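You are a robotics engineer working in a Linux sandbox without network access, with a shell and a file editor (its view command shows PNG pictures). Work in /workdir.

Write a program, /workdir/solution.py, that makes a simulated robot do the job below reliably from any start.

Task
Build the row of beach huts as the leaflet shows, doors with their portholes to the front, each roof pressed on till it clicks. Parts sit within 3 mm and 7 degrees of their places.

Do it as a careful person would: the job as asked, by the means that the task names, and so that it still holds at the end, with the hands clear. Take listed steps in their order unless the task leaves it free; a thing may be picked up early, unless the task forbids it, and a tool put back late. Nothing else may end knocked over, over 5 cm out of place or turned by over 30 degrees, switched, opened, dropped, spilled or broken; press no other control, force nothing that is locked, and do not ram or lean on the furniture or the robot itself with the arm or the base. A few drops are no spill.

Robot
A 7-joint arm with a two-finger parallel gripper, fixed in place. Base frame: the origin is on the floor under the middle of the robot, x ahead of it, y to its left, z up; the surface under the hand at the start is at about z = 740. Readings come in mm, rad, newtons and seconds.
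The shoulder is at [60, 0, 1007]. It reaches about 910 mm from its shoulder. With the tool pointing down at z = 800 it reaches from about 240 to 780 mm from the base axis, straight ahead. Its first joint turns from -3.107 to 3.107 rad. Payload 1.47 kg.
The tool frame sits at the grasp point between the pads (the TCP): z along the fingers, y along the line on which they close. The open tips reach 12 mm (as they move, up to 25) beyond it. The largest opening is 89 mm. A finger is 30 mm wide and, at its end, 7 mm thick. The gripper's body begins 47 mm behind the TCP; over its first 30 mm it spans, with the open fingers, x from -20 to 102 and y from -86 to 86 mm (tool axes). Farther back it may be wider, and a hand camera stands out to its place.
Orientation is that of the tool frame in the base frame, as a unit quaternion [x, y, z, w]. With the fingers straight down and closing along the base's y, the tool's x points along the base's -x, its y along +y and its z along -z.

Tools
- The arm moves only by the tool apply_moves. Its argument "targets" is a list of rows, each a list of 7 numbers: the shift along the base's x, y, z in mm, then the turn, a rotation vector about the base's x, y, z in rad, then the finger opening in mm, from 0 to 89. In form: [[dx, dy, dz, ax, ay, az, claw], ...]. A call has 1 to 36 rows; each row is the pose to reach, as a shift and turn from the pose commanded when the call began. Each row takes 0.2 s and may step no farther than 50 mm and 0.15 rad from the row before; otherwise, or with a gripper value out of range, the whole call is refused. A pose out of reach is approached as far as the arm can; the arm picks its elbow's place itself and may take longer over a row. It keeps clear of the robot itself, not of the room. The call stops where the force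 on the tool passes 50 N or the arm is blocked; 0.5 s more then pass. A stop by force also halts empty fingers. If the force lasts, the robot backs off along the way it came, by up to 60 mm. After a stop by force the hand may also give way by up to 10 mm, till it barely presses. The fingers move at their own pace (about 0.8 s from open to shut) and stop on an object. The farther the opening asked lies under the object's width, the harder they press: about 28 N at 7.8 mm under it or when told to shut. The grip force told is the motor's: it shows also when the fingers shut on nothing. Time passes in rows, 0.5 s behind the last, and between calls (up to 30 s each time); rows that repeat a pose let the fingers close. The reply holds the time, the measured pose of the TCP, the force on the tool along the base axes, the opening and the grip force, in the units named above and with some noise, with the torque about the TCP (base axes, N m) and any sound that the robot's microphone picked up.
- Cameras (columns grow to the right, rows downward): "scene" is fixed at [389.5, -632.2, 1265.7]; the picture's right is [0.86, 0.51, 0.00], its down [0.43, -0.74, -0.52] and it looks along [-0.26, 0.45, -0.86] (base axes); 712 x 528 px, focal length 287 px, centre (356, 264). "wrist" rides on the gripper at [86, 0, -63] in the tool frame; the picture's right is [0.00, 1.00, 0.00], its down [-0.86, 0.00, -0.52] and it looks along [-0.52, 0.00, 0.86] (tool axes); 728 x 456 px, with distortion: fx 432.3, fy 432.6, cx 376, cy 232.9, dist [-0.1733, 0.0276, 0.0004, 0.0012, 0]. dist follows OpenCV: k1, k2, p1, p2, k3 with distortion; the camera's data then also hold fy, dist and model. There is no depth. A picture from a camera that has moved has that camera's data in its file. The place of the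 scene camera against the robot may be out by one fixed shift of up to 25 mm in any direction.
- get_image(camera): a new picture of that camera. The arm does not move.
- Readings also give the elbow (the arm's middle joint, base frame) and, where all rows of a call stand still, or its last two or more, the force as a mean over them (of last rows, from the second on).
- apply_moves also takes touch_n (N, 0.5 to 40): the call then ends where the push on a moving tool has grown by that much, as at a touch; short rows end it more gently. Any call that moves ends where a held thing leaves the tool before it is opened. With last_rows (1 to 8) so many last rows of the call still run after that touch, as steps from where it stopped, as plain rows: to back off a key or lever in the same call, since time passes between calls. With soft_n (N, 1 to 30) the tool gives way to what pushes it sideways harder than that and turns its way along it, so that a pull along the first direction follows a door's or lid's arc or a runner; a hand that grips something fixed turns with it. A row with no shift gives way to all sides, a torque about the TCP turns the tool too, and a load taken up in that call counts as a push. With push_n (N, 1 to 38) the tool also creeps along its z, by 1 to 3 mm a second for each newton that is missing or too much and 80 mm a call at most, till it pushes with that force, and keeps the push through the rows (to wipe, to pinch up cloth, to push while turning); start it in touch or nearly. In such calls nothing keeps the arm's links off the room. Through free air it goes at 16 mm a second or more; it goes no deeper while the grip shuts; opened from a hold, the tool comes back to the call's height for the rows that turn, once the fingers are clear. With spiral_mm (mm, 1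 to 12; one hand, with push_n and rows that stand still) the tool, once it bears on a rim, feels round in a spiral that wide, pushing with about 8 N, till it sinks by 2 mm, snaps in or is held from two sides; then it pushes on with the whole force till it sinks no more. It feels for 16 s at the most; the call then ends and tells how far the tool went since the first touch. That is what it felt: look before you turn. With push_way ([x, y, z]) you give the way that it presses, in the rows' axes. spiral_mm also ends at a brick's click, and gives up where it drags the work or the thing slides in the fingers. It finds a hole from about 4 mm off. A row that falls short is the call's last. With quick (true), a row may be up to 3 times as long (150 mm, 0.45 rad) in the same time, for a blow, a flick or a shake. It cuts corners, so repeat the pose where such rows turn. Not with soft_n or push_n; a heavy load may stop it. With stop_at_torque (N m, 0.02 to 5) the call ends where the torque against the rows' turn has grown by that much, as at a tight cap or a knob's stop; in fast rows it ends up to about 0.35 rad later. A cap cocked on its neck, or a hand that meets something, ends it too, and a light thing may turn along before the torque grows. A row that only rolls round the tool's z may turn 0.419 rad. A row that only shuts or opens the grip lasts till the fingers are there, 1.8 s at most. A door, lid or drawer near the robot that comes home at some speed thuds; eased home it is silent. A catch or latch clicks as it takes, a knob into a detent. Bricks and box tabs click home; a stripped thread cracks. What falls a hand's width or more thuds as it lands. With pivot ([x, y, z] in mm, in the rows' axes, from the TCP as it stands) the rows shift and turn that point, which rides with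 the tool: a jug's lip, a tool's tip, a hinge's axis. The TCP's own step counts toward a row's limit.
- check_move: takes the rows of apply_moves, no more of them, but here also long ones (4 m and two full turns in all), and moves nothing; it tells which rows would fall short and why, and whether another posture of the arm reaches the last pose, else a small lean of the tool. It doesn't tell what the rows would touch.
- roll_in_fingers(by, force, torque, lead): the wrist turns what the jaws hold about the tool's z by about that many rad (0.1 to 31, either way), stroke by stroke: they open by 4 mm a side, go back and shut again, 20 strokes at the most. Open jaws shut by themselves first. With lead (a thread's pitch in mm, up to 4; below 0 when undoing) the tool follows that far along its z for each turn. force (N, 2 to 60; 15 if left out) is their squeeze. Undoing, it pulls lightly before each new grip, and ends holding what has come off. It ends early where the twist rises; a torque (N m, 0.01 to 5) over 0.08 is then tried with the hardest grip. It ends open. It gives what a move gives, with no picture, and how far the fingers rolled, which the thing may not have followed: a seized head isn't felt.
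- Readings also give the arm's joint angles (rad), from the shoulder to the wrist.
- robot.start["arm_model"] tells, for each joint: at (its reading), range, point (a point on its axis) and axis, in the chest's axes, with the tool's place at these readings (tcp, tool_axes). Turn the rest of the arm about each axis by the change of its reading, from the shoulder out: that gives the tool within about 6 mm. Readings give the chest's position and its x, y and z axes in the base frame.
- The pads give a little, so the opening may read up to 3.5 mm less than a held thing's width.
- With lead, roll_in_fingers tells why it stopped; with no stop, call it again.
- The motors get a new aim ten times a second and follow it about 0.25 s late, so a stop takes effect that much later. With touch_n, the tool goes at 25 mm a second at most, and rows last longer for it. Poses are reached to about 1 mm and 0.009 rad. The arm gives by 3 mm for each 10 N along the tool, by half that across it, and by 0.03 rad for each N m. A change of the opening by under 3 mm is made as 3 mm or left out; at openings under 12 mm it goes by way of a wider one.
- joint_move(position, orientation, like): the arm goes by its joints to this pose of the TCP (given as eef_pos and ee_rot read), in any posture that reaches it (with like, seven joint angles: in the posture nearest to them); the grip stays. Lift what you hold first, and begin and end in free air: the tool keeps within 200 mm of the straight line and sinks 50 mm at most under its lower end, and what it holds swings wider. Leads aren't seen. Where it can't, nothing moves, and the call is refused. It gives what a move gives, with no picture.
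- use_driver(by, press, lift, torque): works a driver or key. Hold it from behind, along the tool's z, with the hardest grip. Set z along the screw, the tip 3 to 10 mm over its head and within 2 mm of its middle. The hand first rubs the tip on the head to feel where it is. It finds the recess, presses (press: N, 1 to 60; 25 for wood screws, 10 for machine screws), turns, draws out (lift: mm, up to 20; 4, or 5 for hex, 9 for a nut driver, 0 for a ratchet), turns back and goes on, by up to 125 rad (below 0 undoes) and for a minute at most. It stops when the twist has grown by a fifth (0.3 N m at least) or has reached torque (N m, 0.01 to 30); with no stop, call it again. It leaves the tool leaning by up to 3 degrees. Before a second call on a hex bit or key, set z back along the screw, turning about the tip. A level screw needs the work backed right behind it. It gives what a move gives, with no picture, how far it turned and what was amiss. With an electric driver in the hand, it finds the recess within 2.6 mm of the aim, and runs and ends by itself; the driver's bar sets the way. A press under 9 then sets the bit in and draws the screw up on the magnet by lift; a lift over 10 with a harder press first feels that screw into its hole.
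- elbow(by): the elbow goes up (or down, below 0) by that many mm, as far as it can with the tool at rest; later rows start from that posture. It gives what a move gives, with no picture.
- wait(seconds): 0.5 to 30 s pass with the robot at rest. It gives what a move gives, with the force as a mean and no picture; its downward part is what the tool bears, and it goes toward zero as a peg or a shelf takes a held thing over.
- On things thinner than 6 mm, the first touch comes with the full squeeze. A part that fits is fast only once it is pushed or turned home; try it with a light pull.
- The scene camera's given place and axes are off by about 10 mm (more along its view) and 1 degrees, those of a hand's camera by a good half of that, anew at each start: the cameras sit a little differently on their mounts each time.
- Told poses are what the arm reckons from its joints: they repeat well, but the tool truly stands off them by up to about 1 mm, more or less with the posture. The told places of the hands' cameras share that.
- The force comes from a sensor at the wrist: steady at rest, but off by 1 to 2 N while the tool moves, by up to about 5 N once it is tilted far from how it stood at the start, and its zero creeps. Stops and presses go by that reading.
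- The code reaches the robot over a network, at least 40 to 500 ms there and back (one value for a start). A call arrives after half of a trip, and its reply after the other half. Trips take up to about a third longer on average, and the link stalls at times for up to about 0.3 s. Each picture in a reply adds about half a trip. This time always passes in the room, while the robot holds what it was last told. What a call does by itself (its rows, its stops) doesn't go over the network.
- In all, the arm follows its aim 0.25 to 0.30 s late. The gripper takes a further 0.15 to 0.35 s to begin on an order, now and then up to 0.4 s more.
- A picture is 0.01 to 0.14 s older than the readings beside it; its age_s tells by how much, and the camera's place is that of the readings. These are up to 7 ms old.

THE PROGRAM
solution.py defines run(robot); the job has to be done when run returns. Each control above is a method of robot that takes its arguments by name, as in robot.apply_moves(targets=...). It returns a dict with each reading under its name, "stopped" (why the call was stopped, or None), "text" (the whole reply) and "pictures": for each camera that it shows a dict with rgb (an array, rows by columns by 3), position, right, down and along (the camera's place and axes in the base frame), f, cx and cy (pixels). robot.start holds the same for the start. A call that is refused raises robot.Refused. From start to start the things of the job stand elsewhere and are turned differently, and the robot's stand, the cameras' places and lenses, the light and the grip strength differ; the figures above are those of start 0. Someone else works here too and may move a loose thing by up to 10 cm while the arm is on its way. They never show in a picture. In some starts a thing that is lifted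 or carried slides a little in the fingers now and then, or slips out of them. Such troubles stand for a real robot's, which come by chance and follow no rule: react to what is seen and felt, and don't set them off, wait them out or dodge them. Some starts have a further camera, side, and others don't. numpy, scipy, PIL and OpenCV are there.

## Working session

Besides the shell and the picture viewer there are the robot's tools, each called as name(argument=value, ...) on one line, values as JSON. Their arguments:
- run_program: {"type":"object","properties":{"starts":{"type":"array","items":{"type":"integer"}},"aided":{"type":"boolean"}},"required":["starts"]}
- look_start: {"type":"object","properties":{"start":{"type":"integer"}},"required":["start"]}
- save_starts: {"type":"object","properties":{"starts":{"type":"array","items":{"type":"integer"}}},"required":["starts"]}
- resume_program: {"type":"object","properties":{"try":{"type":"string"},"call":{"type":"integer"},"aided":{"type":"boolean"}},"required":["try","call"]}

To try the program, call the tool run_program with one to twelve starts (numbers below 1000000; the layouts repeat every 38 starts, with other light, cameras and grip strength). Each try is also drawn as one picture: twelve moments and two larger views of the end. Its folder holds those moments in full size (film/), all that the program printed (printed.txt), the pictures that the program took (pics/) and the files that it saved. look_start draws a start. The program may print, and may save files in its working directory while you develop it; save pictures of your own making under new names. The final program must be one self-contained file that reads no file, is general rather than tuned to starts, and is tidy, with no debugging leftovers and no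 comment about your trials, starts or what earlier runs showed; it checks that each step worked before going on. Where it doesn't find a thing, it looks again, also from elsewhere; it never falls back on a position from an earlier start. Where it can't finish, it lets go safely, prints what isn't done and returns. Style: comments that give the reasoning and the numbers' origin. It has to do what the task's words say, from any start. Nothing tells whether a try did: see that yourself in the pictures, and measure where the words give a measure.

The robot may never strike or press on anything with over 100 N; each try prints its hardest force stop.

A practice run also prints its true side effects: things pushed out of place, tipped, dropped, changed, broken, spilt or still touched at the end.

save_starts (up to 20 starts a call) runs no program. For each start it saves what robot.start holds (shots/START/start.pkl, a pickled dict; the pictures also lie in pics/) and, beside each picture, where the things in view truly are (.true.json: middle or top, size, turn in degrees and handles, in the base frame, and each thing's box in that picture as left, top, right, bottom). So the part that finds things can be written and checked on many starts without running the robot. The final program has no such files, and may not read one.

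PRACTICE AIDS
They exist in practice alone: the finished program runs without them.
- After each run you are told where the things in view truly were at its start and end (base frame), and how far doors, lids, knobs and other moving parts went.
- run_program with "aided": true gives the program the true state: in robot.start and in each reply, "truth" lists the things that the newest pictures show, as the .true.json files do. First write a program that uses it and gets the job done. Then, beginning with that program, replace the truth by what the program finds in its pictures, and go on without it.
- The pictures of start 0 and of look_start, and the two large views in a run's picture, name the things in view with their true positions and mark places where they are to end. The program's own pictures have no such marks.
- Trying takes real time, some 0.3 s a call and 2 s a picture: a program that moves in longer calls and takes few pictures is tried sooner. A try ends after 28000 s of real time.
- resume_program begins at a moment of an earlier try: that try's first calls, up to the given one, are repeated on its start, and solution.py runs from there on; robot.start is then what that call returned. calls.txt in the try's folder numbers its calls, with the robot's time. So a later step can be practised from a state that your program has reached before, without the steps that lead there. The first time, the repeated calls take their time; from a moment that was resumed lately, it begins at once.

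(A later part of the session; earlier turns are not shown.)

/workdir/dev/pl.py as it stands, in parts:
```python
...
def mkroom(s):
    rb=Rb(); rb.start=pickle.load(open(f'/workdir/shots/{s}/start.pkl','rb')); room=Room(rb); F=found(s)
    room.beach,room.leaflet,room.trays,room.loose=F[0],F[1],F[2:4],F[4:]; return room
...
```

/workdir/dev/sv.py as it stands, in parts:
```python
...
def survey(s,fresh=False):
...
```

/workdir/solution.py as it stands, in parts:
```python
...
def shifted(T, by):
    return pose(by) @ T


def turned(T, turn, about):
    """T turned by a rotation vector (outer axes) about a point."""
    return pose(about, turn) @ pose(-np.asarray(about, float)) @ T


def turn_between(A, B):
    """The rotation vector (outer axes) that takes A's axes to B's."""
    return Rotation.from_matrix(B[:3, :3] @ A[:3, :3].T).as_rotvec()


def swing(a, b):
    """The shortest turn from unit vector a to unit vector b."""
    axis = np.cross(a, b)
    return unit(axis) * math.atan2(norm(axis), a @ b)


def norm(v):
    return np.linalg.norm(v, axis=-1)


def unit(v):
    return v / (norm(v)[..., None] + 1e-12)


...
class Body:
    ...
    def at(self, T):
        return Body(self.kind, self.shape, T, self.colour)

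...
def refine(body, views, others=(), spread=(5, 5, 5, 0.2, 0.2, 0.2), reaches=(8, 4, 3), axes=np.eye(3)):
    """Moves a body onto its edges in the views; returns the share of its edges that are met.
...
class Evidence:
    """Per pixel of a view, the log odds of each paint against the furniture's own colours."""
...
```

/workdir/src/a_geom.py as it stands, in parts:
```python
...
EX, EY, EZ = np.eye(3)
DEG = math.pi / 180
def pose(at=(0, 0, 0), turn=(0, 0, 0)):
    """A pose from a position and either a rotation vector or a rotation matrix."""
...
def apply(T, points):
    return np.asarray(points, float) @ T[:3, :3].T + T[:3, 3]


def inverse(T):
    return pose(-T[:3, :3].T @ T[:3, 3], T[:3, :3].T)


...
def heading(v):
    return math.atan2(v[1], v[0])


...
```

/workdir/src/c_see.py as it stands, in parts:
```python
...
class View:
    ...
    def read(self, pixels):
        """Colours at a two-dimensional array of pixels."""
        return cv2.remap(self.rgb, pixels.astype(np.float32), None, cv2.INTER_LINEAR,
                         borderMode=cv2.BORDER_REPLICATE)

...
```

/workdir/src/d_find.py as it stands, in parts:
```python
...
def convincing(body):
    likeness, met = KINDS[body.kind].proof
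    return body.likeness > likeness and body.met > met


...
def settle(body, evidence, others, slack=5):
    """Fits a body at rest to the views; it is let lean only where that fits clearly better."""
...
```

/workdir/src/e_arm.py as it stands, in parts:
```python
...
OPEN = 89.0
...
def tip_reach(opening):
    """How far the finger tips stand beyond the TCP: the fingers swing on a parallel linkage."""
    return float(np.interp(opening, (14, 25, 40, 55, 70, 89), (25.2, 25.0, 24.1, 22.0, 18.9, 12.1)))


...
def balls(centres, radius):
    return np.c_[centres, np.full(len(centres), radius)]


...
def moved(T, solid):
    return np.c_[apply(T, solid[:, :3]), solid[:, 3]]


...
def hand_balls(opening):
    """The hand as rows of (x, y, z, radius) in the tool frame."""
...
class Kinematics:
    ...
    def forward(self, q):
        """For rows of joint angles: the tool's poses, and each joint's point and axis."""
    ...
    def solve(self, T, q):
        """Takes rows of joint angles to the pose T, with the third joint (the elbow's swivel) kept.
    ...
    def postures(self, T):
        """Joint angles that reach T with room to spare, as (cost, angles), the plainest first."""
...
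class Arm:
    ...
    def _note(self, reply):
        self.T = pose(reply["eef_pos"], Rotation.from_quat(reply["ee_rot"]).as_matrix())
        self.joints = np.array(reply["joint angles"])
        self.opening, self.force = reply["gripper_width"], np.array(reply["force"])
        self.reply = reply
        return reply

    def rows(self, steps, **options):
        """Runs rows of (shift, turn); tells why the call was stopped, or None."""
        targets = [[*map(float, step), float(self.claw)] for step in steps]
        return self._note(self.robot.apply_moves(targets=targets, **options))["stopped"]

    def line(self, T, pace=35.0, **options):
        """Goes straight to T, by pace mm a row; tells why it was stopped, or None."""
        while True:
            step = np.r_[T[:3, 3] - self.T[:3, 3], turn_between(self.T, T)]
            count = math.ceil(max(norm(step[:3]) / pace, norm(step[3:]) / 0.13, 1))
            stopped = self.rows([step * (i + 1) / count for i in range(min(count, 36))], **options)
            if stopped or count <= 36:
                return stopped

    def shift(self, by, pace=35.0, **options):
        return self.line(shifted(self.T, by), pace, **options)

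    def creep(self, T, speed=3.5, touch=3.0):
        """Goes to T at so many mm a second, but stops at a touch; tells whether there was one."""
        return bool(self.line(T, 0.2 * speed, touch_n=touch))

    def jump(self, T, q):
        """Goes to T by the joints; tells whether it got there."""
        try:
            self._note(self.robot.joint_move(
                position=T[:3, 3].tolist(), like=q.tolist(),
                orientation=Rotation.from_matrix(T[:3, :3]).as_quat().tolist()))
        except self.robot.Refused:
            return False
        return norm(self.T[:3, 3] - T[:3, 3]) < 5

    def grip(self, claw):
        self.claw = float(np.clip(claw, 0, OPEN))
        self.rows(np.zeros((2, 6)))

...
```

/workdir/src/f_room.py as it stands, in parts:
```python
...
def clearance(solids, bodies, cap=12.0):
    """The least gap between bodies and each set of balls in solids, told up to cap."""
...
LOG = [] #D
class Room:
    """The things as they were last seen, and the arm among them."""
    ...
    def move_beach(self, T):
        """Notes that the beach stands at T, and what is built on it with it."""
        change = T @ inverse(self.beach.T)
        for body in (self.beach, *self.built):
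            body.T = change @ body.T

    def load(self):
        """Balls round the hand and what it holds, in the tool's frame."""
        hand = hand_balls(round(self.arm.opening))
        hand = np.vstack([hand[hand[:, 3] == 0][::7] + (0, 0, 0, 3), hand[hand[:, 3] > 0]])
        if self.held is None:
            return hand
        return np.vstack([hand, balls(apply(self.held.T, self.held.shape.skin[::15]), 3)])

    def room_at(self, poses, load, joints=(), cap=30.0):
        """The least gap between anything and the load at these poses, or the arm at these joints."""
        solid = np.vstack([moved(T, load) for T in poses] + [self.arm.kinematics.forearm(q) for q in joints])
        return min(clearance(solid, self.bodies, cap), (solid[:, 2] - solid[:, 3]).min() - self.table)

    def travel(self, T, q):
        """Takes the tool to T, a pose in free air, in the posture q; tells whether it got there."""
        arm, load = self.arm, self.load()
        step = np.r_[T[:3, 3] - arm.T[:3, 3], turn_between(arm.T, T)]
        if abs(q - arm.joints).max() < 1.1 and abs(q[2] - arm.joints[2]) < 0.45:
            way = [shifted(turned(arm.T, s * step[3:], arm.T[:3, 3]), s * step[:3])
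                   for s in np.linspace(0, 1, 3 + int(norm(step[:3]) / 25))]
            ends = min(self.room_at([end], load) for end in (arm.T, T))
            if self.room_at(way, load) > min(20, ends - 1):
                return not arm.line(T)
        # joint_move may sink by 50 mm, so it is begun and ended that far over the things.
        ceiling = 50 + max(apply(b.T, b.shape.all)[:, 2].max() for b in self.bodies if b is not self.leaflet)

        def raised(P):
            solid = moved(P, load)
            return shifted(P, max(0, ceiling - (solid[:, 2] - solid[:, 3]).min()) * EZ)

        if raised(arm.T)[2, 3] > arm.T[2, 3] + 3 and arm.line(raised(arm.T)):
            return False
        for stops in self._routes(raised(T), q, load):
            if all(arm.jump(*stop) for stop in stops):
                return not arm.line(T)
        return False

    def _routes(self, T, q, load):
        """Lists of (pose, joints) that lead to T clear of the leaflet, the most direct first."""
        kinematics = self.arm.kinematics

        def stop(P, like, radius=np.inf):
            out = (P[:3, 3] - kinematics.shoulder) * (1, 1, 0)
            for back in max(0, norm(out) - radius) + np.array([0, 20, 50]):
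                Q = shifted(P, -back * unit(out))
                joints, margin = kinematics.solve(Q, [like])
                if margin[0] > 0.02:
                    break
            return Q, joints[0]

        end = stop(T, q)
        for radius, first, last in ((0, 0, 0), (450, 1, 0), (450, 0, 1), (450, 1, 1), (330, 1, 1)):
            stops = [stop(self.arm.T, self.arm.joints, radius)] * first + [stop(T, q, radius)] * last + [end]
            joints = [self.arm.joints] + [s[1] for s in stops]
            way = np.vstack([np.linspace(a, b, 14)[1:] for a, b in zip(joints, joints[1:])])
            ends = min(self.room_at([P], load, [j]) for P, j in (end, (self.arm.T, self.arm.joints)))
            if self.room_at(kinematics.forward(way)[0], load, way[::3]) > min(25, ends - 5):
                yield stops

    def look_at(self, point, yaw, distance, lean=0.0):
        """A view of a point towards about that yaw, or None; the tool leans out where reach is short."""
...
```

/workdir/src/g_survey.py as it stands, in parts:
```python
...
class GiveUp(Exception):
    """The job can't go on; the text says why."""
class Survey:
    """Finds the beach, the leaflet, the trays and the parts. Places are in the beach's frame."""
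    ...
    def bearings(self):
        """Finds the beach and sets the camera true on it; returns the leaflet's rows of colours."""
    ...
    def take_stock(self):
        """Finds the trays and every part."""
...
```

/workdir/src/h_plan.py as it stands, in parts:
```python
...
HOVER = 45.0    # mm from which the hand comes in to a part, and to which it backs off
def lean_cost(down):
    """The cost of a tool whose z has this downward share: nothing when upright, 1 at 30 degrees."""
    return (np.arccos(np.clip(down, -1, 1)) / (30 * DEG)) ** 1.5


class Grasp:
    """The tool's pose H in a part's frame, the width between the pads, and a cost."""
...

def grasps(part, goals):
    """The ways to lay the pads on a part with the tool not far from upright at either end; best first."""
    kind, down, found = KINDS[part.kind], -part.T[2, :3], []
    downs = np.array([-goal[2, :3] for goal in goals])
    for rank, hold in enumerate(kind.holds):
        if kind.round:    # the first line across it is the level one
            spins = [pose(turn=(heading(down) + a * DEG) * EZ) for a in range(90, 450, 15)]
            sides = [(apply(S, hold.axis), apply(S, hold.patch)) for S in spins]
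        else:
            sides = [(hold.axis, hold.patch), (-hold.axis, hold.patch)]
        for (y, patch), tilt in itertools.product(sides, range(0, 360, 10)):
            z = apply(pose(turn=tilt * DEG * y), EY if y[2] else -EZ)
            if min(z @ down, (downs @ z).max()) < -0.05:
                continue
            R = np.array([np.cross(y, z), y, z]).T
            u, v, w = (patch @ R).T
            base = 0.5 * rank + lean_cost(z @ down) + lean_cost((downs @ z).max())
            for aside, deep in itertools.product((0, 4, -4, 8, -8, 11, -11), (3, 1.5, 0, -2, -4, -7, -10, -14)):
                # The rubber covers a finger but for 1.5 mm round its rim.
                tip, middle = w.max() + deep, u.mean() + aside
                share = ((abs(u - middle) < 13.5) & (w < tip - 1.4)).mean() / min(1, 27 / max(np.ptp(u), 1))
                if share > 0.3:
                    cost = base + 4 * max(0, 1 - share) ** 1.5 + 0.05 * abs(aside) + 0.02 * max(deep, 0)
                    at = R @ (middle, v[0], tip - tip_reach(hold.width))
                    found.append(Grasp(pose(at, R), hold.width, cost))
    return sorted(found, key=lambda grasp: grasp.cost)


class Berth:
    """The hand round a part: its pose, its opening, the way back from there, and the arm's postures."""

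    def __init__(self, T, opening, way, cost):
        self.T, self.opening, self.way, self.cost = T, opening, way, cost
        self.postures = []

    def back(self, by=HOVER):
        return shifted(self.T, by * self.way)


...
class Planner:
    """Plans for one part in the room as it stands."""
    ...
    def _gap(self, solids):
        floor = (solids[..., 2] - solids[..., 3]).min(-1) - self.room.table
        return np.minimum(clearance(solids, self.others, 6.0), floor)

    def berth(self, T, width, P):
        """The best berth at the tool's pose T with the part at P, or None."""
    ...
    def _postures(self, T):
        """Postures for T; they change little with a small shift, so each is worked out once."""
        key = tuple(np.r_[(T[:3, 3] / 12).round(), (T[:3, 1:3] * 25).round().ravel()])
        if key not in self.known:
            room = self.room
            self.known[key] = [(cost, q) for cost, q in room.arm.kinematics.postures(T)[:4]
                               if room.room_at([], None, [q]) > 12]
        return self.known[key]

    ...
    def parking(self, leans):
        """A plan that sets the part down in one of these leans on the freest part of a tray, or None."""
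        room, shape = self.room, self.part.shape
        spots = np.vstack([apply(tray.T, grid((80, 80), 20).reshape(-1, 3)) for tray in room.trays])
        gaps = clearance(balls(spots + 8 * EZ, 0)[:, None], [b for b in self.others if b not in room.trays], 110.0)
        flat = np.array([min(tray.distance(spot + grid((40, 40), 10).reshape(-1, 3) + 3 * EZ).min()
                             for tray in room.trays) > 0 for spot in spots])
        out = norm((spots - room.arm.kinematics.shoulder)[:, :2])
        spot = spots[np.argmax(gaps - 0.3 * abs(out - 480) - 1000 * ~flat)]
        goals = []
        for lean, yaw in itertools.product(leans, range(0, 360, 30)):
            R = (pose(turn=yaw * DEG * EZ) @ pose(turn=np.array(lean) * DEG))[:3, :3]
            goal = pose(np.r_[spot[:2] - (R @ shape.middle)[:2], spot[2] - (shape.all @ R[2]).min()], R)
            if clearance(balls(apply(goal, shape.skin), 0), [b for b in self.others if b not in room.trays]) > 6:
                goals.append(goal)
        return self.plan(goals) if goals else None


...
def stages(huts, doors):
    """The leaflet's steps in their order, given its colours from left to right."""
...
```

View /workdir/v/a.png

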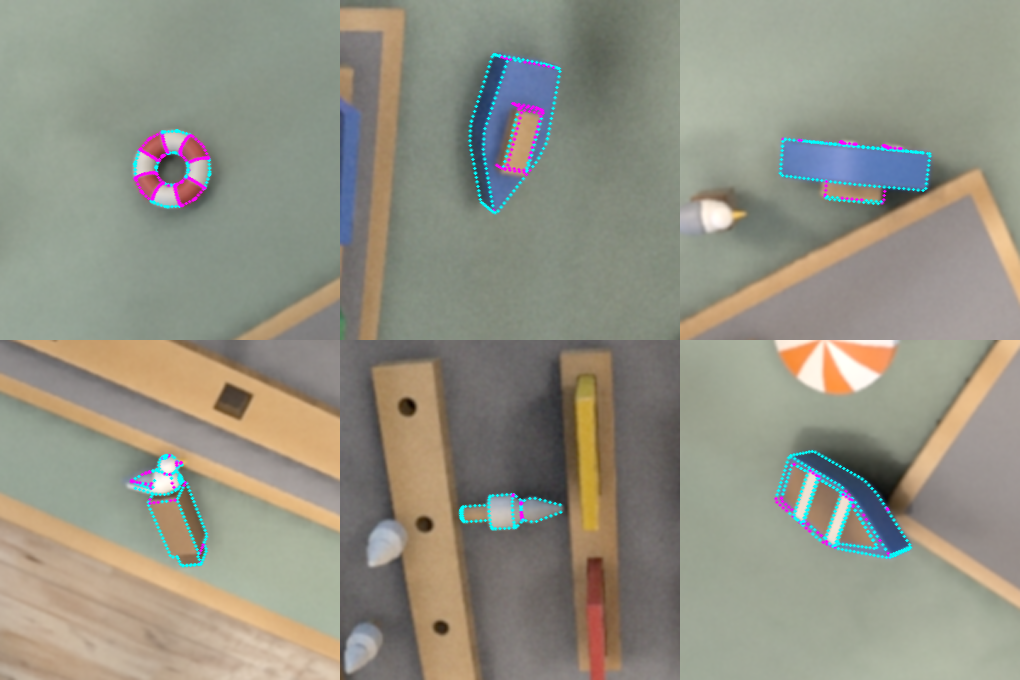

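```bash
cd /workdir && python3 - <<'E'
p='src/h_plan.py'; s=open(p).read()
a=s.index('def grasps('); b=s.index('class Berth')
s=s[:a]+'''def grasps(part, goals):
    """The ways to lay the pads on a part with the tool not far from upright at either end; best first."""
    kind, down, found = KINDS[part.kind], -part.T[2, :3], []
    downs, floor = np.array([-goal[2, :3] for goal in goals]), (part.shape.all @ down).max()
    for rank, hold in enumerate(kind.holds):
        if kind.round:    # the first line across it is the level one
            spins = [pose(turn=(heading(down) + a * DEG) * EZ) for a in range(90, 450, 15)]
            sides = [(apply(S, hold.axis), apply(S, hold.patch)) for S in spins]
        else:
            sides = [(hold.axis, hold.patch), (-hold.axis, hold.patch)]
        for (y, patch), tilt in itertools.product(sides, range(0, 360, 10)):
            z = apply(pose(turn=tilt * DEG * y), EY if y[2] else -EZ)
            if min(z @ down, (downs @ z).max()) < -0.05:
                continue
            R = np.array([np.cross(y, z), y, z]).T
            (u, v, w), slope = (patch @ R).T, down @ R
            base = 0.5 * rank + lean_cost(z @ down) + lean_cost((downs @ z).max())
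            for aside in (0, 4, -4, 8, -8, 11, -11):
                # A finger's lowest corner stays 1.2 mm over what the part stands on.
                middle = u.mean() + aside
                corner = slope[:2] @ (middle, v[0]) + abs(slope[:2]) @ (15, hold.width / 2 + 7)
                deepest = (floor - 1.2 - corner) / max(slope[2], 0.01)
                for tip in np.unique(np.minimum(w.max() + np.array([3, 1.5, 0, -2, -4, -7, -10, -14]), deepest)):
                    # The rubber covers a finger but for 1.5 mm round its rim.
                    share = ((abs(u - middle) < 13.5) & (w < tip - 1.4)).mean() / min(1, 27 / max(np.ptp(u), 1))
                    if share > 0.3:
                        cost = base + 4 * max(0, 1 - share) ** 1.5 + 0.05 * abs(aside) + 0.02 * max(tip - w.max(), 0)
                        found.append(Grasp(pose(R @ (middle, v[0], tip - tip_reach(hold.width)), R), hold.width, cost))
    return sorted(found, key=lambda grasp: grasp.cost)


'''+s[b:]
open(p,'w').write(s)
E
export OMP_NUM_THREADS=1 OPENBLAS_NUM_THREADS=1; cat > /tmp/g.py <<'E'
__name__='x'; exec(open('/workdir/dev/pl.py').read())
room=mkroom(9); part=[b for b in room.loose if b.kind=='boat'][0]; room.loose=[part]
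P=Planner(room,part); print(apply(inverse(room.leaflet.T),part.middle), (inverse(room.leaflet.T)@part.T)[:3,0])
G=[pose(turn=np.array(l)*DEG) for l in ROLLED]; seen={}
for g in grasps(part,G):
    if g.width<50: continue
    T=part.T@g.H; k=(round(math.degrees(math.atan2(g.H[1,2],g.H[2,2]))),int(g.H[0,1]))
    ps=P._postures(T); r=seen.setdefault(k,[len(room.arm.kinematics.postures(T)),len(ps),-99,0])
    r[2]=max(r[2],P._gap(moved(T,hand_balls(g.width))).round(1)); r[3]+=bool(P.berth(T,g.width,part.T))
print(sorted(seen.items()))
E
python3 /tmp/g.py | sed 's/np.float64//g'
```

```text
[292.45  12.67   9.77] [ 0.98  0.18 -0.  ]
[((-90, -1), [21, 0, (-96.4), 0]), ((-90, 1), [20, 0, (-43.4), 0]), ((-80, -1), [21, 0, (-79.5), 0]), ((-80, 1), [20, 0, (-22.0), 0]), ((-70, -1), [27, 0, (-62.0), 0]), ((-70, 1), [24, 0, (-11.9), 0]), ((-60, -1), [24, 3, (-42.0), 0]), ((-60, 1), [24, 0, (1.5), 1]), ((-50, -1), [28, 4, (-20.6), 0]), ((-50, 1), [27, 4, (2.5), 2]), ((-40, -1), [27, 4, (-10.8), 0]), ((-40, 1), [28, 4, (2.4), 2]), ((-30, -1), [6, 4, (0.8), 1]), ((-30, 1), [7, 4, (2.4), 3]), ((-20, -1), [6, 4, (2.6), 2]), ((-20, 1), [7, 4, (2.6), 2]), ((-10, -1), [5, 4, (5.9), 12]), ((-10, 1), [7, 4, (5.9), 12]), ((0, -1), [4, 4, (6.0), 21]), ((0, 1), [7, 4, (6.0), 21]), ((10, -1), [3, 3, (5.9), 10]), ((10, 1), [7, 4, (5.9), 10]), ((20, -1), [0, 0, (2.6), 2]), ((20, 1), [0, 0, (2.6), 2]), ((30, -1), [0, 0, (-2.2), 0]), ((30, 1), [0, 0, (-2.2), 0]), ((40, -1), [0, 0, (-8.9), 0]), ((40, 1), [0, 0, (-8.9), 0]), ((50, -1), [0, 0, (-10.5), 0]), ((50, 1), [0, 0, (-20.6), 0]), ((60, -1), [0, 0, (-11.9), 0]), ((60, 1), [0, 0, (-42.0), 0]), ((70, -1), [0, 0, (-12.8), 0]), ((70, 1), [0, 0, (-62.0), 0]), ((80, -1), [0, 0, (-22.0), 0]), ((80, 1), [0, 0, (-79.5), 0]), ((90, -1), [0, 0, (-41.0), 0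]), ((90, 1), [0, 0, (-96.4), 0])]
```

```bash
cd /workdir && python3 - <<'E'
p='src/h_plan.py'; s=open(p).read()
s=s.replace('''            room = self.room
            self.known[key] = [(cost, q) for cost, q in room.arm.kinematics.postures(T)[:4]
                               if room.room_at([], None, [q]) > 12]
''','''            room = self.room
            clear = (p for p in room.arm.kinematics.postures(T) if room.room_at([], None, [p[1]]) > 12)
            self.known[key] = list(itertools.islice(clear, 4))
''')
s=s.replace('''            if clearance(balls(apply(goal, shape.skin), 0), [b for b in self.others if b not in room.trays]) > 6:
                goals.append(goal)
''','''            # A lying part is left with its top towards the robot, the side from which it is taken next.
            handy = abs(R[2, 2]) > 0.5 or R[:2, 2] @ unit(spot[:2]) < -0.45
            if handy and clearance(balls(apply(goal, shape.skin), 0), things) > 6:
                goals.append(goal)
''')
s=s.replace('''        gaps = clearance(balls(spots + 8 * EZ, 0)[:, None], [b for b in self.others if b not in room.trays], 110.0)
''','''        things = [body for body in self.others if body not in room.trays]
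        gaps = clearance(balls(spots + 8 * EZ, 0)[:, None], things, 110.0)
''')
open(p,'w').write(s)

p='src/e_arm.py'; s=open(p).read()
a=s.index('    def line('); b=s.index('    def shift(')
s=s[:a]+'''    def follow(self, poses, pace=35.0, **options):
        """Goes straight from pose to pose, by pace mm a row at most; tells why it was stopped, or None."""
        way = [self.T]
        for T in poses:
            last = way[-1]
            step = np.r_[T[:3, 3] - last[:3, 3], turn_between(last, T)]
            count = math.ceil(max(norm(step[:3]) / pace, norm(step[3:]) / 0.13, 1))
            way += [shifted(turned(last, s * step[3:], last[:3, 3]), s * step[:3])
                    for s in np.arange(1, count + 1) / count]
        # Rows count from the last aim, so each call starts where the one before was to end.
        while len(way) > 1:
            steps = [np.r_[T[:3, 3] - way[0][:3, 3], turn_between(way[0], T)] for T in way[1:37]]
            steps = list(itertools.takewhile(lambda step: norm(step[3:]) < 2.6, steps))
            stopped = self.rows(steps, **options)
            if stopped:
                return stopped
            way = way[len(steps):]
        return None

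    def line(self, T, pace=35.0, **options):
        return self.follow([T], pace, **options)

    def is_at(self, T, within=4.0):
        return norm(self.T[:3, 3] - T[:3, 3]) < within and norm(turn_between(self.T, T)) < 0.01 * within

'''+s[b:]
s=s.replace('        return norm(self.T[:3, 3] - T[:3, 3]) < 5\n','        return self.is_at(T, 8)\n')
s=s.replace('''        self.reply = reply
''','''        self.reply = reply
        if reply.get("stopped") or "sound" in reply: print("    !", reply.get("stopped"), reply.get("sound"), self.force) #D
''')
open(p,'w').write(s)

p='src/f_room.py'; s=open(p).read()
a=s.index('        arm, load = self.arm, self.load()\n        step = np.r_'); b=s.index('        # joint_move may sink')
s=s[:a]+'''        arm, load = self.arm, self.load()
        way = self._low_way(T, q, load)
        if way:
            if arm.follow(way, 45):
                return False
            if arm.is_at(T):
                return True
            print("    low way fell short", arm.joints, q) #D
'''+s[b:]
s=s.replace('''    def _routes(''','''    def _low_way(self, T, q, load):
        """Poses that lead to T 20 mm over the things with the elbow as it is; None if that won't do."""
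        arm, kinematics = self.arm, self.arm.kinematics
        (end,), (margin,) = kinematics.solve(T, [np.r_[q[:2], arm.joints[2], q[3:]]])
        change = abs(end - arm.joints)
        if margin < 0.15 or change[4] > 1.2 or min(end[5], arm.joints[5]) < 0.3 < change[5] + change[4]:
            return None
        count = 3 + int(max(norm(T[:3, 3] - arm.T[:3, 3]) / 35, change.max() / 0.12))
        joints = np.linspace(arm.joints, end, count)
        poses = kinematics.forward(joints)[0]
        poses[:, 2, 3] = np.linspace(arm.T[2, 3], T[2, 3], count)
        poses[0], poses[-1] = arm.T, T
        if self.room_at([], load, joints[::3]) < 12:
            return None
        if self.room_at(poses, load) > min(21, self.room_at([arm.T, T], load)) - 1:
            return list(poses[1:])
        for height in max(arm.T[2, 3], T[2, 3]) + np.array([0, 20, 40, 70, 100]):
            poses[:, 2, 3] = height
            if self.room_at(poses, load) > 20:
                return [poses[0], *poses, poses[-1], T]    # a pose given twice keeps its corner from being cut
        return None

    def _routes(''')
open(p,'w').write(s)
E
cat > src/i_build.py <<'E'

# ----------------------------------------------------------------------------------------
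# Building
# ----------------------------------------------------------------------------------------


class Mishap(Exception):
    """A pick or a placing didn't go as planned; the text says what was seen or felt."""


class Builder:
    def __init__(self, robot):
        self.room = Room(robot)
        self.arm, self.survey = self.room.arm, Survey(self.room)
        self.steps = []

    def build(self):
        plan = stages(*self.survey.bearings())
        self.steps = [step for stage in plan for step in stage]
        self.survey.take_stock()
        for stage in plan:
            while self.advance(stage):
                pass

    def goal(self, step):
        return (step.host.body if step.host else self.room.beach).T @ step.seat

    def choose(self, steps):
        """The next thing to do, as (step, plan); the step is None where a part is only set down elsewhere."""
        room = self.room

        def parts(step):
            return [p for p in room.loose if (p.kind, p.colour) == (step.kind, step.colour)]

        def direct(step, part, limit):
            kind = KINDS[step.kind]
            spins = [pose(turn=2 * math.pi * i / kind.folds * EZ) for i in range(kind.folds)]
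            return Planner(room, part).plan([self.goal(step) @ S for S in spins], kind.drop, limit)

        pairs = [(step, part) for step in steps for part in parts(step)]
        # Parts that are easy to get at go first, which makes room for the others.
        for limit in (1.5, 4.5, 7.5):
            for step, part in pairs:
                plan = direct(step, part, limit)
                if plan:
                    return step, plan
        for step, part in pairs:
            plan = self.aside(part)
            if plan:
                return None, plan
        return None, None

    def aside(self, part):
        """A plan that leaves a part in the open and as near upright as one move can."""
        kind = KINDS[part.kind]
        leans = sorted(kind.rests + kind.mishaps, key=lambda lean: norm(np.array(lean)))
        steady = [] if part.kind in ("finial", "parasol") else [UPRIGHT]    # those would topple off their pegs
        for group in (steady, [a for a in leans if 60 < norm(np.array(a)) < 100], [a for a in leans if norm(np.array(a)) > 100]):
            plan = group and Planner(self.room, part).parking(group)
            if plan:
                return plan
        return None

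    def advance(self, stage):
        """Moves one part on; tells whether there may be more to do in this stage."""
        steps = [s for s in stage if not s.body and s.tries < 8 and (not s.host or s.host.body)]
        if not steps:
            return False
        step, plan = self.choose(steps)
        if not plan:
            return False
        (step or steps[0]).tries += 1
        print(f"{step or 'aside ' + str(plan.part)}: cost {plan.cost:.1f} tilts {math.acos(-plan.pick.T[2,2].clip(-1,1))/DEG:.0f}/{math.acos(-plan.place.T[2,2].clip(-1,1))/DEG:.0f} call {CALLS[0]}") #D
        try:
            self.pick(plan)
            self.place(step, plan)
        except Mishap as mishap:
            print(f"{plan.part}: {mishap}")
            raise GiveUp("stop") #D
        return True

    # -- taking a part ---------------------------------------------------------------------

    def around(self, part):
        return [body for body in self.room.bodies if body is not part]

    def confirm(self, part, views):
        """Fits a part to new views; tells whether they show it about where it was."""
        others = self.around(part)
        seen = settle(part, [Evidence(view, others) for view in views], others, 3)
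        print("    seen", (seen.middle - part.middle).round(1), (turn_between(part.T, seen.T) / DEG).round(1), f"{seen.likeness:.1f} {seen.met:.2f}") #D
        if convincing(seen):
            part.T = seen.T
        return convincing(seen)

    def pick(self, plan):
        room, arm, part, grasp = self.room, self.arm, plan.part, plan.grasp
        arm.claw = OPEN
        # One view is across the fingers' and one along them, from where they then go down.
        across = plan.pick.T[:3, 1] * np.sign(np.cross(part.middle, plan.pick.T[:3, 1])[2])
        side = room.look_at(part.middle, heading(across), 190)
        arm.claw = plan.pick.opening
        if not room.travel(plan.pick.back(), plan.postures[0]):
            raise Mishap("the hand didn't get there")
        if abs(arm.opening - arm.claw) > 2:
            arm.grip(arm.claw)
        if not self.confirm(part, [view for view in (side, room.view()) if view]):
            raise Mishap("it isn't where it was")
        T = plan.pick.T.copy()
        T = part.T @ grasp.H
        way = plan.pick.way
        arm.line(shifted(T, HOVER * way))
        if arm.creep(shifted(T, 4 * way), 25, 4) or arm.creep(T, 7):
            print("    short by", arm.T[:3, 3] - T[:3, 3]) #D
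            if norm(arm.T[:3, 3] - T[:3, 3]) > 2.5:
                arm.line(shifted(T, HOVER * way))
                raise Mishap("the fingers met something on the way down")
        arm.grip(grasp.width - 8)
        print("    grip", arm.opening, grasp.width, arm.force, (arm.T[:3, 3] - T[:3, 3]).round(1)) #D
        if not -4 < arm.opening - grasp.width < 2.5:
            arm.grip(plan.pick.opening)
            arm.line(shifted(T, HOVER * way))
            raise Mishap("the fingers didn't close on it")
        # The pads square the part up and centre it between them.
        P, aimed = inverse(arm.T) @ part.T, inverse(grasp.H)
        P = turned(P, swing(P[:3, :3] @ grasp.H[:3, 1], EY), apply(P, part.shape.middle))
        P[1, 3] = aimed[1, 3]
        room.loose.remove(part)
        room.held, self.width = part.at(P), grasp.width
        arm.shift(14 * EZ, 5)
        arm.shift((HOVER - 14) * EZ)
        self.check_grip()

    def check_grip(self):
        if self.arm.opening < self.width - 4.5:
            raise Mishap("it slipped out of the fingers")

    # -- setting it in its place -----------------------------------------------------------

    def sight(self, step):
        """Fits the held part and its seat in one picture, so that the arm's own errors cancel."""
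        room, arm = self.room, self.arm
        view = room.view()
        held = room.held.at(arm.T @ room.held.T)
        met = refine(held, [view], (), (0.5, 0.5, 0.3, 0.005, 0.03, 0.005), (8, 4, 3), arm.T[:3, :3])
        P = inverse(arm.T) @ held.T
        print("    held", (apply(P, held.shape.middle) - room.held.middle).round(1), (turn_between(room.held.T, P) / DEG).round(1), f"{met:.2f}", end=" ") #D
        room.held.T = P
        if step:
            beach = room.beach.at(room.beach.T)
            met = refine(beach, [view], room.built + [held], (2, 2, 0.5, 0.0003, 0.0003, 0.01), (8, 4, 3))
            print("beach", (beach.middle - room.beach.middle).round(1), f"{met:.2f}", end=" ") #D
            room.move_beach(beach.T)
            if step.host:
                host = step.host.body
                old = host.middle #D
                met = refine(host, [view], self.around(host) + [held], (1, 1, 0.1, 0.001, 0.001, 0.02), (5, 3, 3))
                print("host", (host.middle - old).round(1), f"{met:.2f}", end="") #D
        print() #D

    def place(self, step, plan):
        room, arm, kind = self.room, self.arm, KINDS[plan.part.kind]
        rise = plan.place.T[2, 3] - (plan.goal @ plan.grasp.H)[2, 3]
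        entry = kind.depth - rise if step else 0
        spin = inverse(self.goal(step)) @ plan.goal if step else None

        def aim():
            goal = self.goal(step) @ spin if step else plan.goal
            return shifted(goal @ inverse(room.held.T), rise * EZ)

        if not room.travel(shifted(aim(), (entry + 30) * EZ), plan.postures[1]):
            self.check_grip()
            raise Mishap("the hand didn't get there")
        self.sight(step)
        arm.line(shifted(aim(), (entry + 5) * EZ))
        self.check_grip()
        self.sight(step)
        T = aim()
        self.insert(T, entry)
        if step and step.kind == "roof":
            arm.rows(np.zeros((8, 6)), push_n=30)
            print("    pressed", arm.T[:3, 3] - T[:3, 3], arm.reply["text"]) #D
            arm.shift(7 * EZ, 3)
        part = room.held.at(shifted(arm.T @ room.held.T, -rise * EZ))
        arm.grip(plan.place.opening)
        room.held = None
        arm.shift(10 * plan.place.way, 5)
        arm.shift((HOVER - 10) * plan.place.way)
        self.confirm(part, [room.view()])
        if step:
            step.body = part
            room.built.append(part)
            print("    sits", (inverse(self.goal(step) @ spin) @ part.T)[:3, 3].round(1), (turn_between(self.goal(step) @ spin, part.T) / DEG).round(1)) #D
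        else:
            room.loose.append(part)

    def insert(self, T, entry):
        """Lowers the held part by entry mm from its seat's mouth to T; feels round for the mouth if need be."""
        arm = self.arm
        x, y = unit(T[:3, 0] * (1, 1, 0) + 1e-6 + T[:3, 2] * (1, 1, 0)), T[:3, 1]
        taps = [(0, 0)] + [(r * math.cos(a), r * math.sin(a)) for r, n in ((0.8, 6), (1.6, 10)) for a in np.arange(n) * 2 * math.pi / n]
        for dx, dy in taps:
            here = shifted(T, dx * x + dy * y)
            arm.line(shifted(here, (entry + 2) * EZ))
            print("    over", (arm.T[:3, 3] - here[:3, 3]).round(1), (turn_between(here, arm.T) / DEG).round(1), end=" ") #D
            touched = arm.creep(shifted(here, max(entry - 6, -1.5) * EZ))
            left = arm.T[2, 3] - T[2, 3]
            print(f"tap {dx:.1f} {dy:.1f} left {left:.1f} of {entry:.1f}", arm.force, (arm.T[:2, 3] - here[:2, 3]).round(1)) #D
            self.check_grip()
            if left < max(entry - 3, 1.5):
                break
        else:
            raise Mishap("it didn't go in")
        if left > 0.5:
            arm.creep(shifted(arm.T, -(left + (0 if entry > 20 else 1.5)) * EZ), 10 if entry > 20 else 3.5, 6)
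            print(f"    in: left {arm.T[2, 3] - T[2, 3]:.1f}", arm.force) #D


CALLS = [0] #D
def run(robot):
    np.set_printoptions(precision=2, suppress=True) #D
    import pickle #D
    for name in ("apply_moves", "joint_move", "get_image", "wait"): #D
        def counted(f=getattr(robot, name), **k): #D
            r = f(**k); CALLS[0] += 1; return r #D
        setattr(robot, name, counted) #D
    builder = Builder(robot)
    try:
        builder.build()
    except GiveUp as reason:
        print(f"Stopped: {reason}.")
    finally: #D
        pickle.dump([(cv2.imencode(".jpg", v.rgb, (1, 97))[1], {k: x for k, x in v.__dict__.items() if k not in ("rgb", "blinds")}, [b.T for b in v.blinds], T) for v, T in LOG], open("views.pkl", "wb")) #D
    for step in builder.steps:
        if not step.body:
            print(f"Not done: the {step}.")
E
cat > dev/mk.sh <<'E'
#!/bin/bash
# usage: mk.sh [final | extra file appended]
cd /workdir
if [ "$1" = final ]; then cat src/[a-z]_*.py | grep -v '#D$' > solution.py; else cat src/[a-z]_*.py $1 > solution.py; fi
python3 -m py_compile solution.py && wc -l solution.py
E
dev/mk.sh
```

```text
1891 solution.py
```

run_program(starts=[20])

```text
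start 20: the program ran to its end; ended at 860 s after 413 calls; force stops 0; side effects: hut roof1 is still touched; picture: runs/011_start20/film.png
truly, at the start (base frame, mm): model beach middle [481.0, -347.0, 756.0], turned -146.0 degrees; red beach hut middle [570.0, -118.0, 774.0], turned -134.0 degrees; yellow hut door middle [293.0, -477.0, 775.0], turned -135.0 degrees; yellow beach hut middle [630.0, 69.0, 774.0], turned -134.0 degrees; blue hut door middle [336.0, -520.0, 775.0], turned -135.0 degrees; finial middle [167.0, -477.0, 768.0], turned 171.0 degrees; green beach hut middle [507.0, -57.0, 774.0], turned -134.0 degrees; red hut door middle [244.0, -527.0, 775.0], turned -135.0 degrees; finial middle [237.0, -489.0, 768.0], turned -35.0 degrees; blue beach hut middle [569.0, 6.0, 774.0], turned -134.0 degrees; green hut door middle [286.0, -569.0, 775.0], turned -135.0 degrees; finial middle [195.0, -438.0, 768.0], turned 51.0 degrees; rowing boat middle [191.0, -396.0, 764.0], turned -135.0 degrees; gull post middle [182.0, -659.0, 776.0], turned 135.0 degrees; parasol middle [106.0, -559.0, 778.0], turned 43.0 degrees; lifebuoy middle [125.0, -373.0, 745.0], turned 2.0 degrees
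truly, at the end (base frame, mm): model beach middle [481.0, -346.0, 756.0], turned -146.0 degrees; red beach hut middle [595.0, -318.0, 786.0], turned -146.0 degrees; yellow hut door middle [584.0, -301.0, 785.0], turned -146.0 degrees; finial middle [279.0, -665.0, 760.0], turned -58.0 degrees; yellow beach hut middle [534.0, -359.0, 786.0], turned -146.0 degrees; blue hut door middle [523.0, -342.0, 785.0], turned -146.0 degrees; finial middle [167.0, -477.0, 768.0], turned 171.0 degrees; green beach hut middle [472.0, -401.0, 786.0], turned -146.0 degrees; red hut door middle [460.0, -384.0, 785.0], turned 34.0 degrees; finial middle [237.0, -489.0, 768.0], turned -35.0 degrees; blue beach hut middle [411.0, -441.0, 786.0], turned -146.0 degrees; green hut door middle [400.0, -424.0, 785.0], turned -146.0 degrees; finial middle [195.0, -438.0, 768.0], turned 51.0 degrees; rowing boat middle [191.0, -396.0, 764.0], turned -135.0 degrees; gull post middle [182.0, -659.0, 776.0], turned 135.0 degrees; parasol middle [106.0, -559.0, 778.0], turned 43.0 degrees
.1 of 7.0 [2.1 0.5 1.6] [-0.1 -0.7]
    over [-1.5 -0.6  9.2] [-0.3  0.1 -0.2]     ! stopped in row 7: the force on the tool changed by as much as was asked; the commanded pose now lies on the row's line, as far along as the tool got None [-0.3 -0.6  1.7]
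tap -0.5 1.5 left 7.2 of 7.0 [-0.3 -0.6  1.7] [ 0.6 -0.9]
    over [-1.1  0.3  8.3] [ 0.1  0.2 -0.1]     ! stopped in row 6: the force on the tool changed by as much as was asked; the commanded pose now lies on the row's line, as far along as the tool got None [-0.5 -0.3  1.5]
tap -1.3 0.9 left 7.0 of 7.0 [-0.5 -0.3  1.5] [ 0.4 -0.3]
    over [-0.9  1.5  8.6] [-0.1  0.   0.2]     ! stopped in row 5: the force on the tool changed by as much as was asked; the commanded pose now lies on the row's line, as far along as the tool got None [-0.7  0.3  0.7]
tap -1.6 0.0 left 7.0 of 7.0 [-0.7  0.3  0.7] [-0.5  0.5]
    over [-0.5  0.3  8.9] [-0.1  0.   0.1]     ! stopped in row 7: the force on the tool changed by as much as was asked; the commanded pose now lies on the row's line, as far along as the tool got None [-0.7  0.3  1. ]
tap -1.3 -0.9 left 6.9 of 7.0 [-0.7  0.3  1. ] [-0.3  0.2]
    over [-0.6 -0.5  9.2] [-0.1  0.   0.1]     ! stopped in row 7: the force on the tool changed by as much as was asked; the commanded pose now lies on the row's line, as far along as the tool got None [-0.8  0.3  0.9]
tap -0.5 -1.5 left 7.0 of 7.0 [-0.8  0.3  0.9] [0.1 0.4]
    over [ 0.1 -1.   8.9] [-0.  -0.1 -0.2]     ! stopped in row 6: the force on the tool changed by as much as was asked; the commanded pose now lies on the row's line, as far along as the tool got None [-1.   2.3  1.5]
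tap 0.5 -1.5 left 7.3 of 7.0 [-1.   2.3  1.5] [0.4 0.3]
    over [ 0.1 -1.5  9.5] [-0.  -0.2  0. ]     ! stopped in row 7: the force on the tool changed by as much as was asked; the commanded pose now lies on the row's line, as far along as the tool got None [1.2 0.6 1.1]
tap 1.3 -0.9 left 7.0 of 7.0 [1.2 0.6 1.1] [0.6 0.6]
roof: it didn't go in
Stopped: stop.
[ WARN:0@935.814] global loadsave.cpp:1617 imencodeWithMetadata Unsupported depth image for selected encoder is fallbacked to CV_8U.
Not done: the roof on the green hut.
Not done: the roof on the blue hut.
Not done: the finial on the roof on the red hut.
Not done: the finial on the roof on the yellow hut.
Not done: the finial on the roof on the green hut.
Not done: the finial on the roof on the blue hut.
Not done: the boat.
Not done: the buoy.
Not done: the parasol.
Not done: the gull.
```

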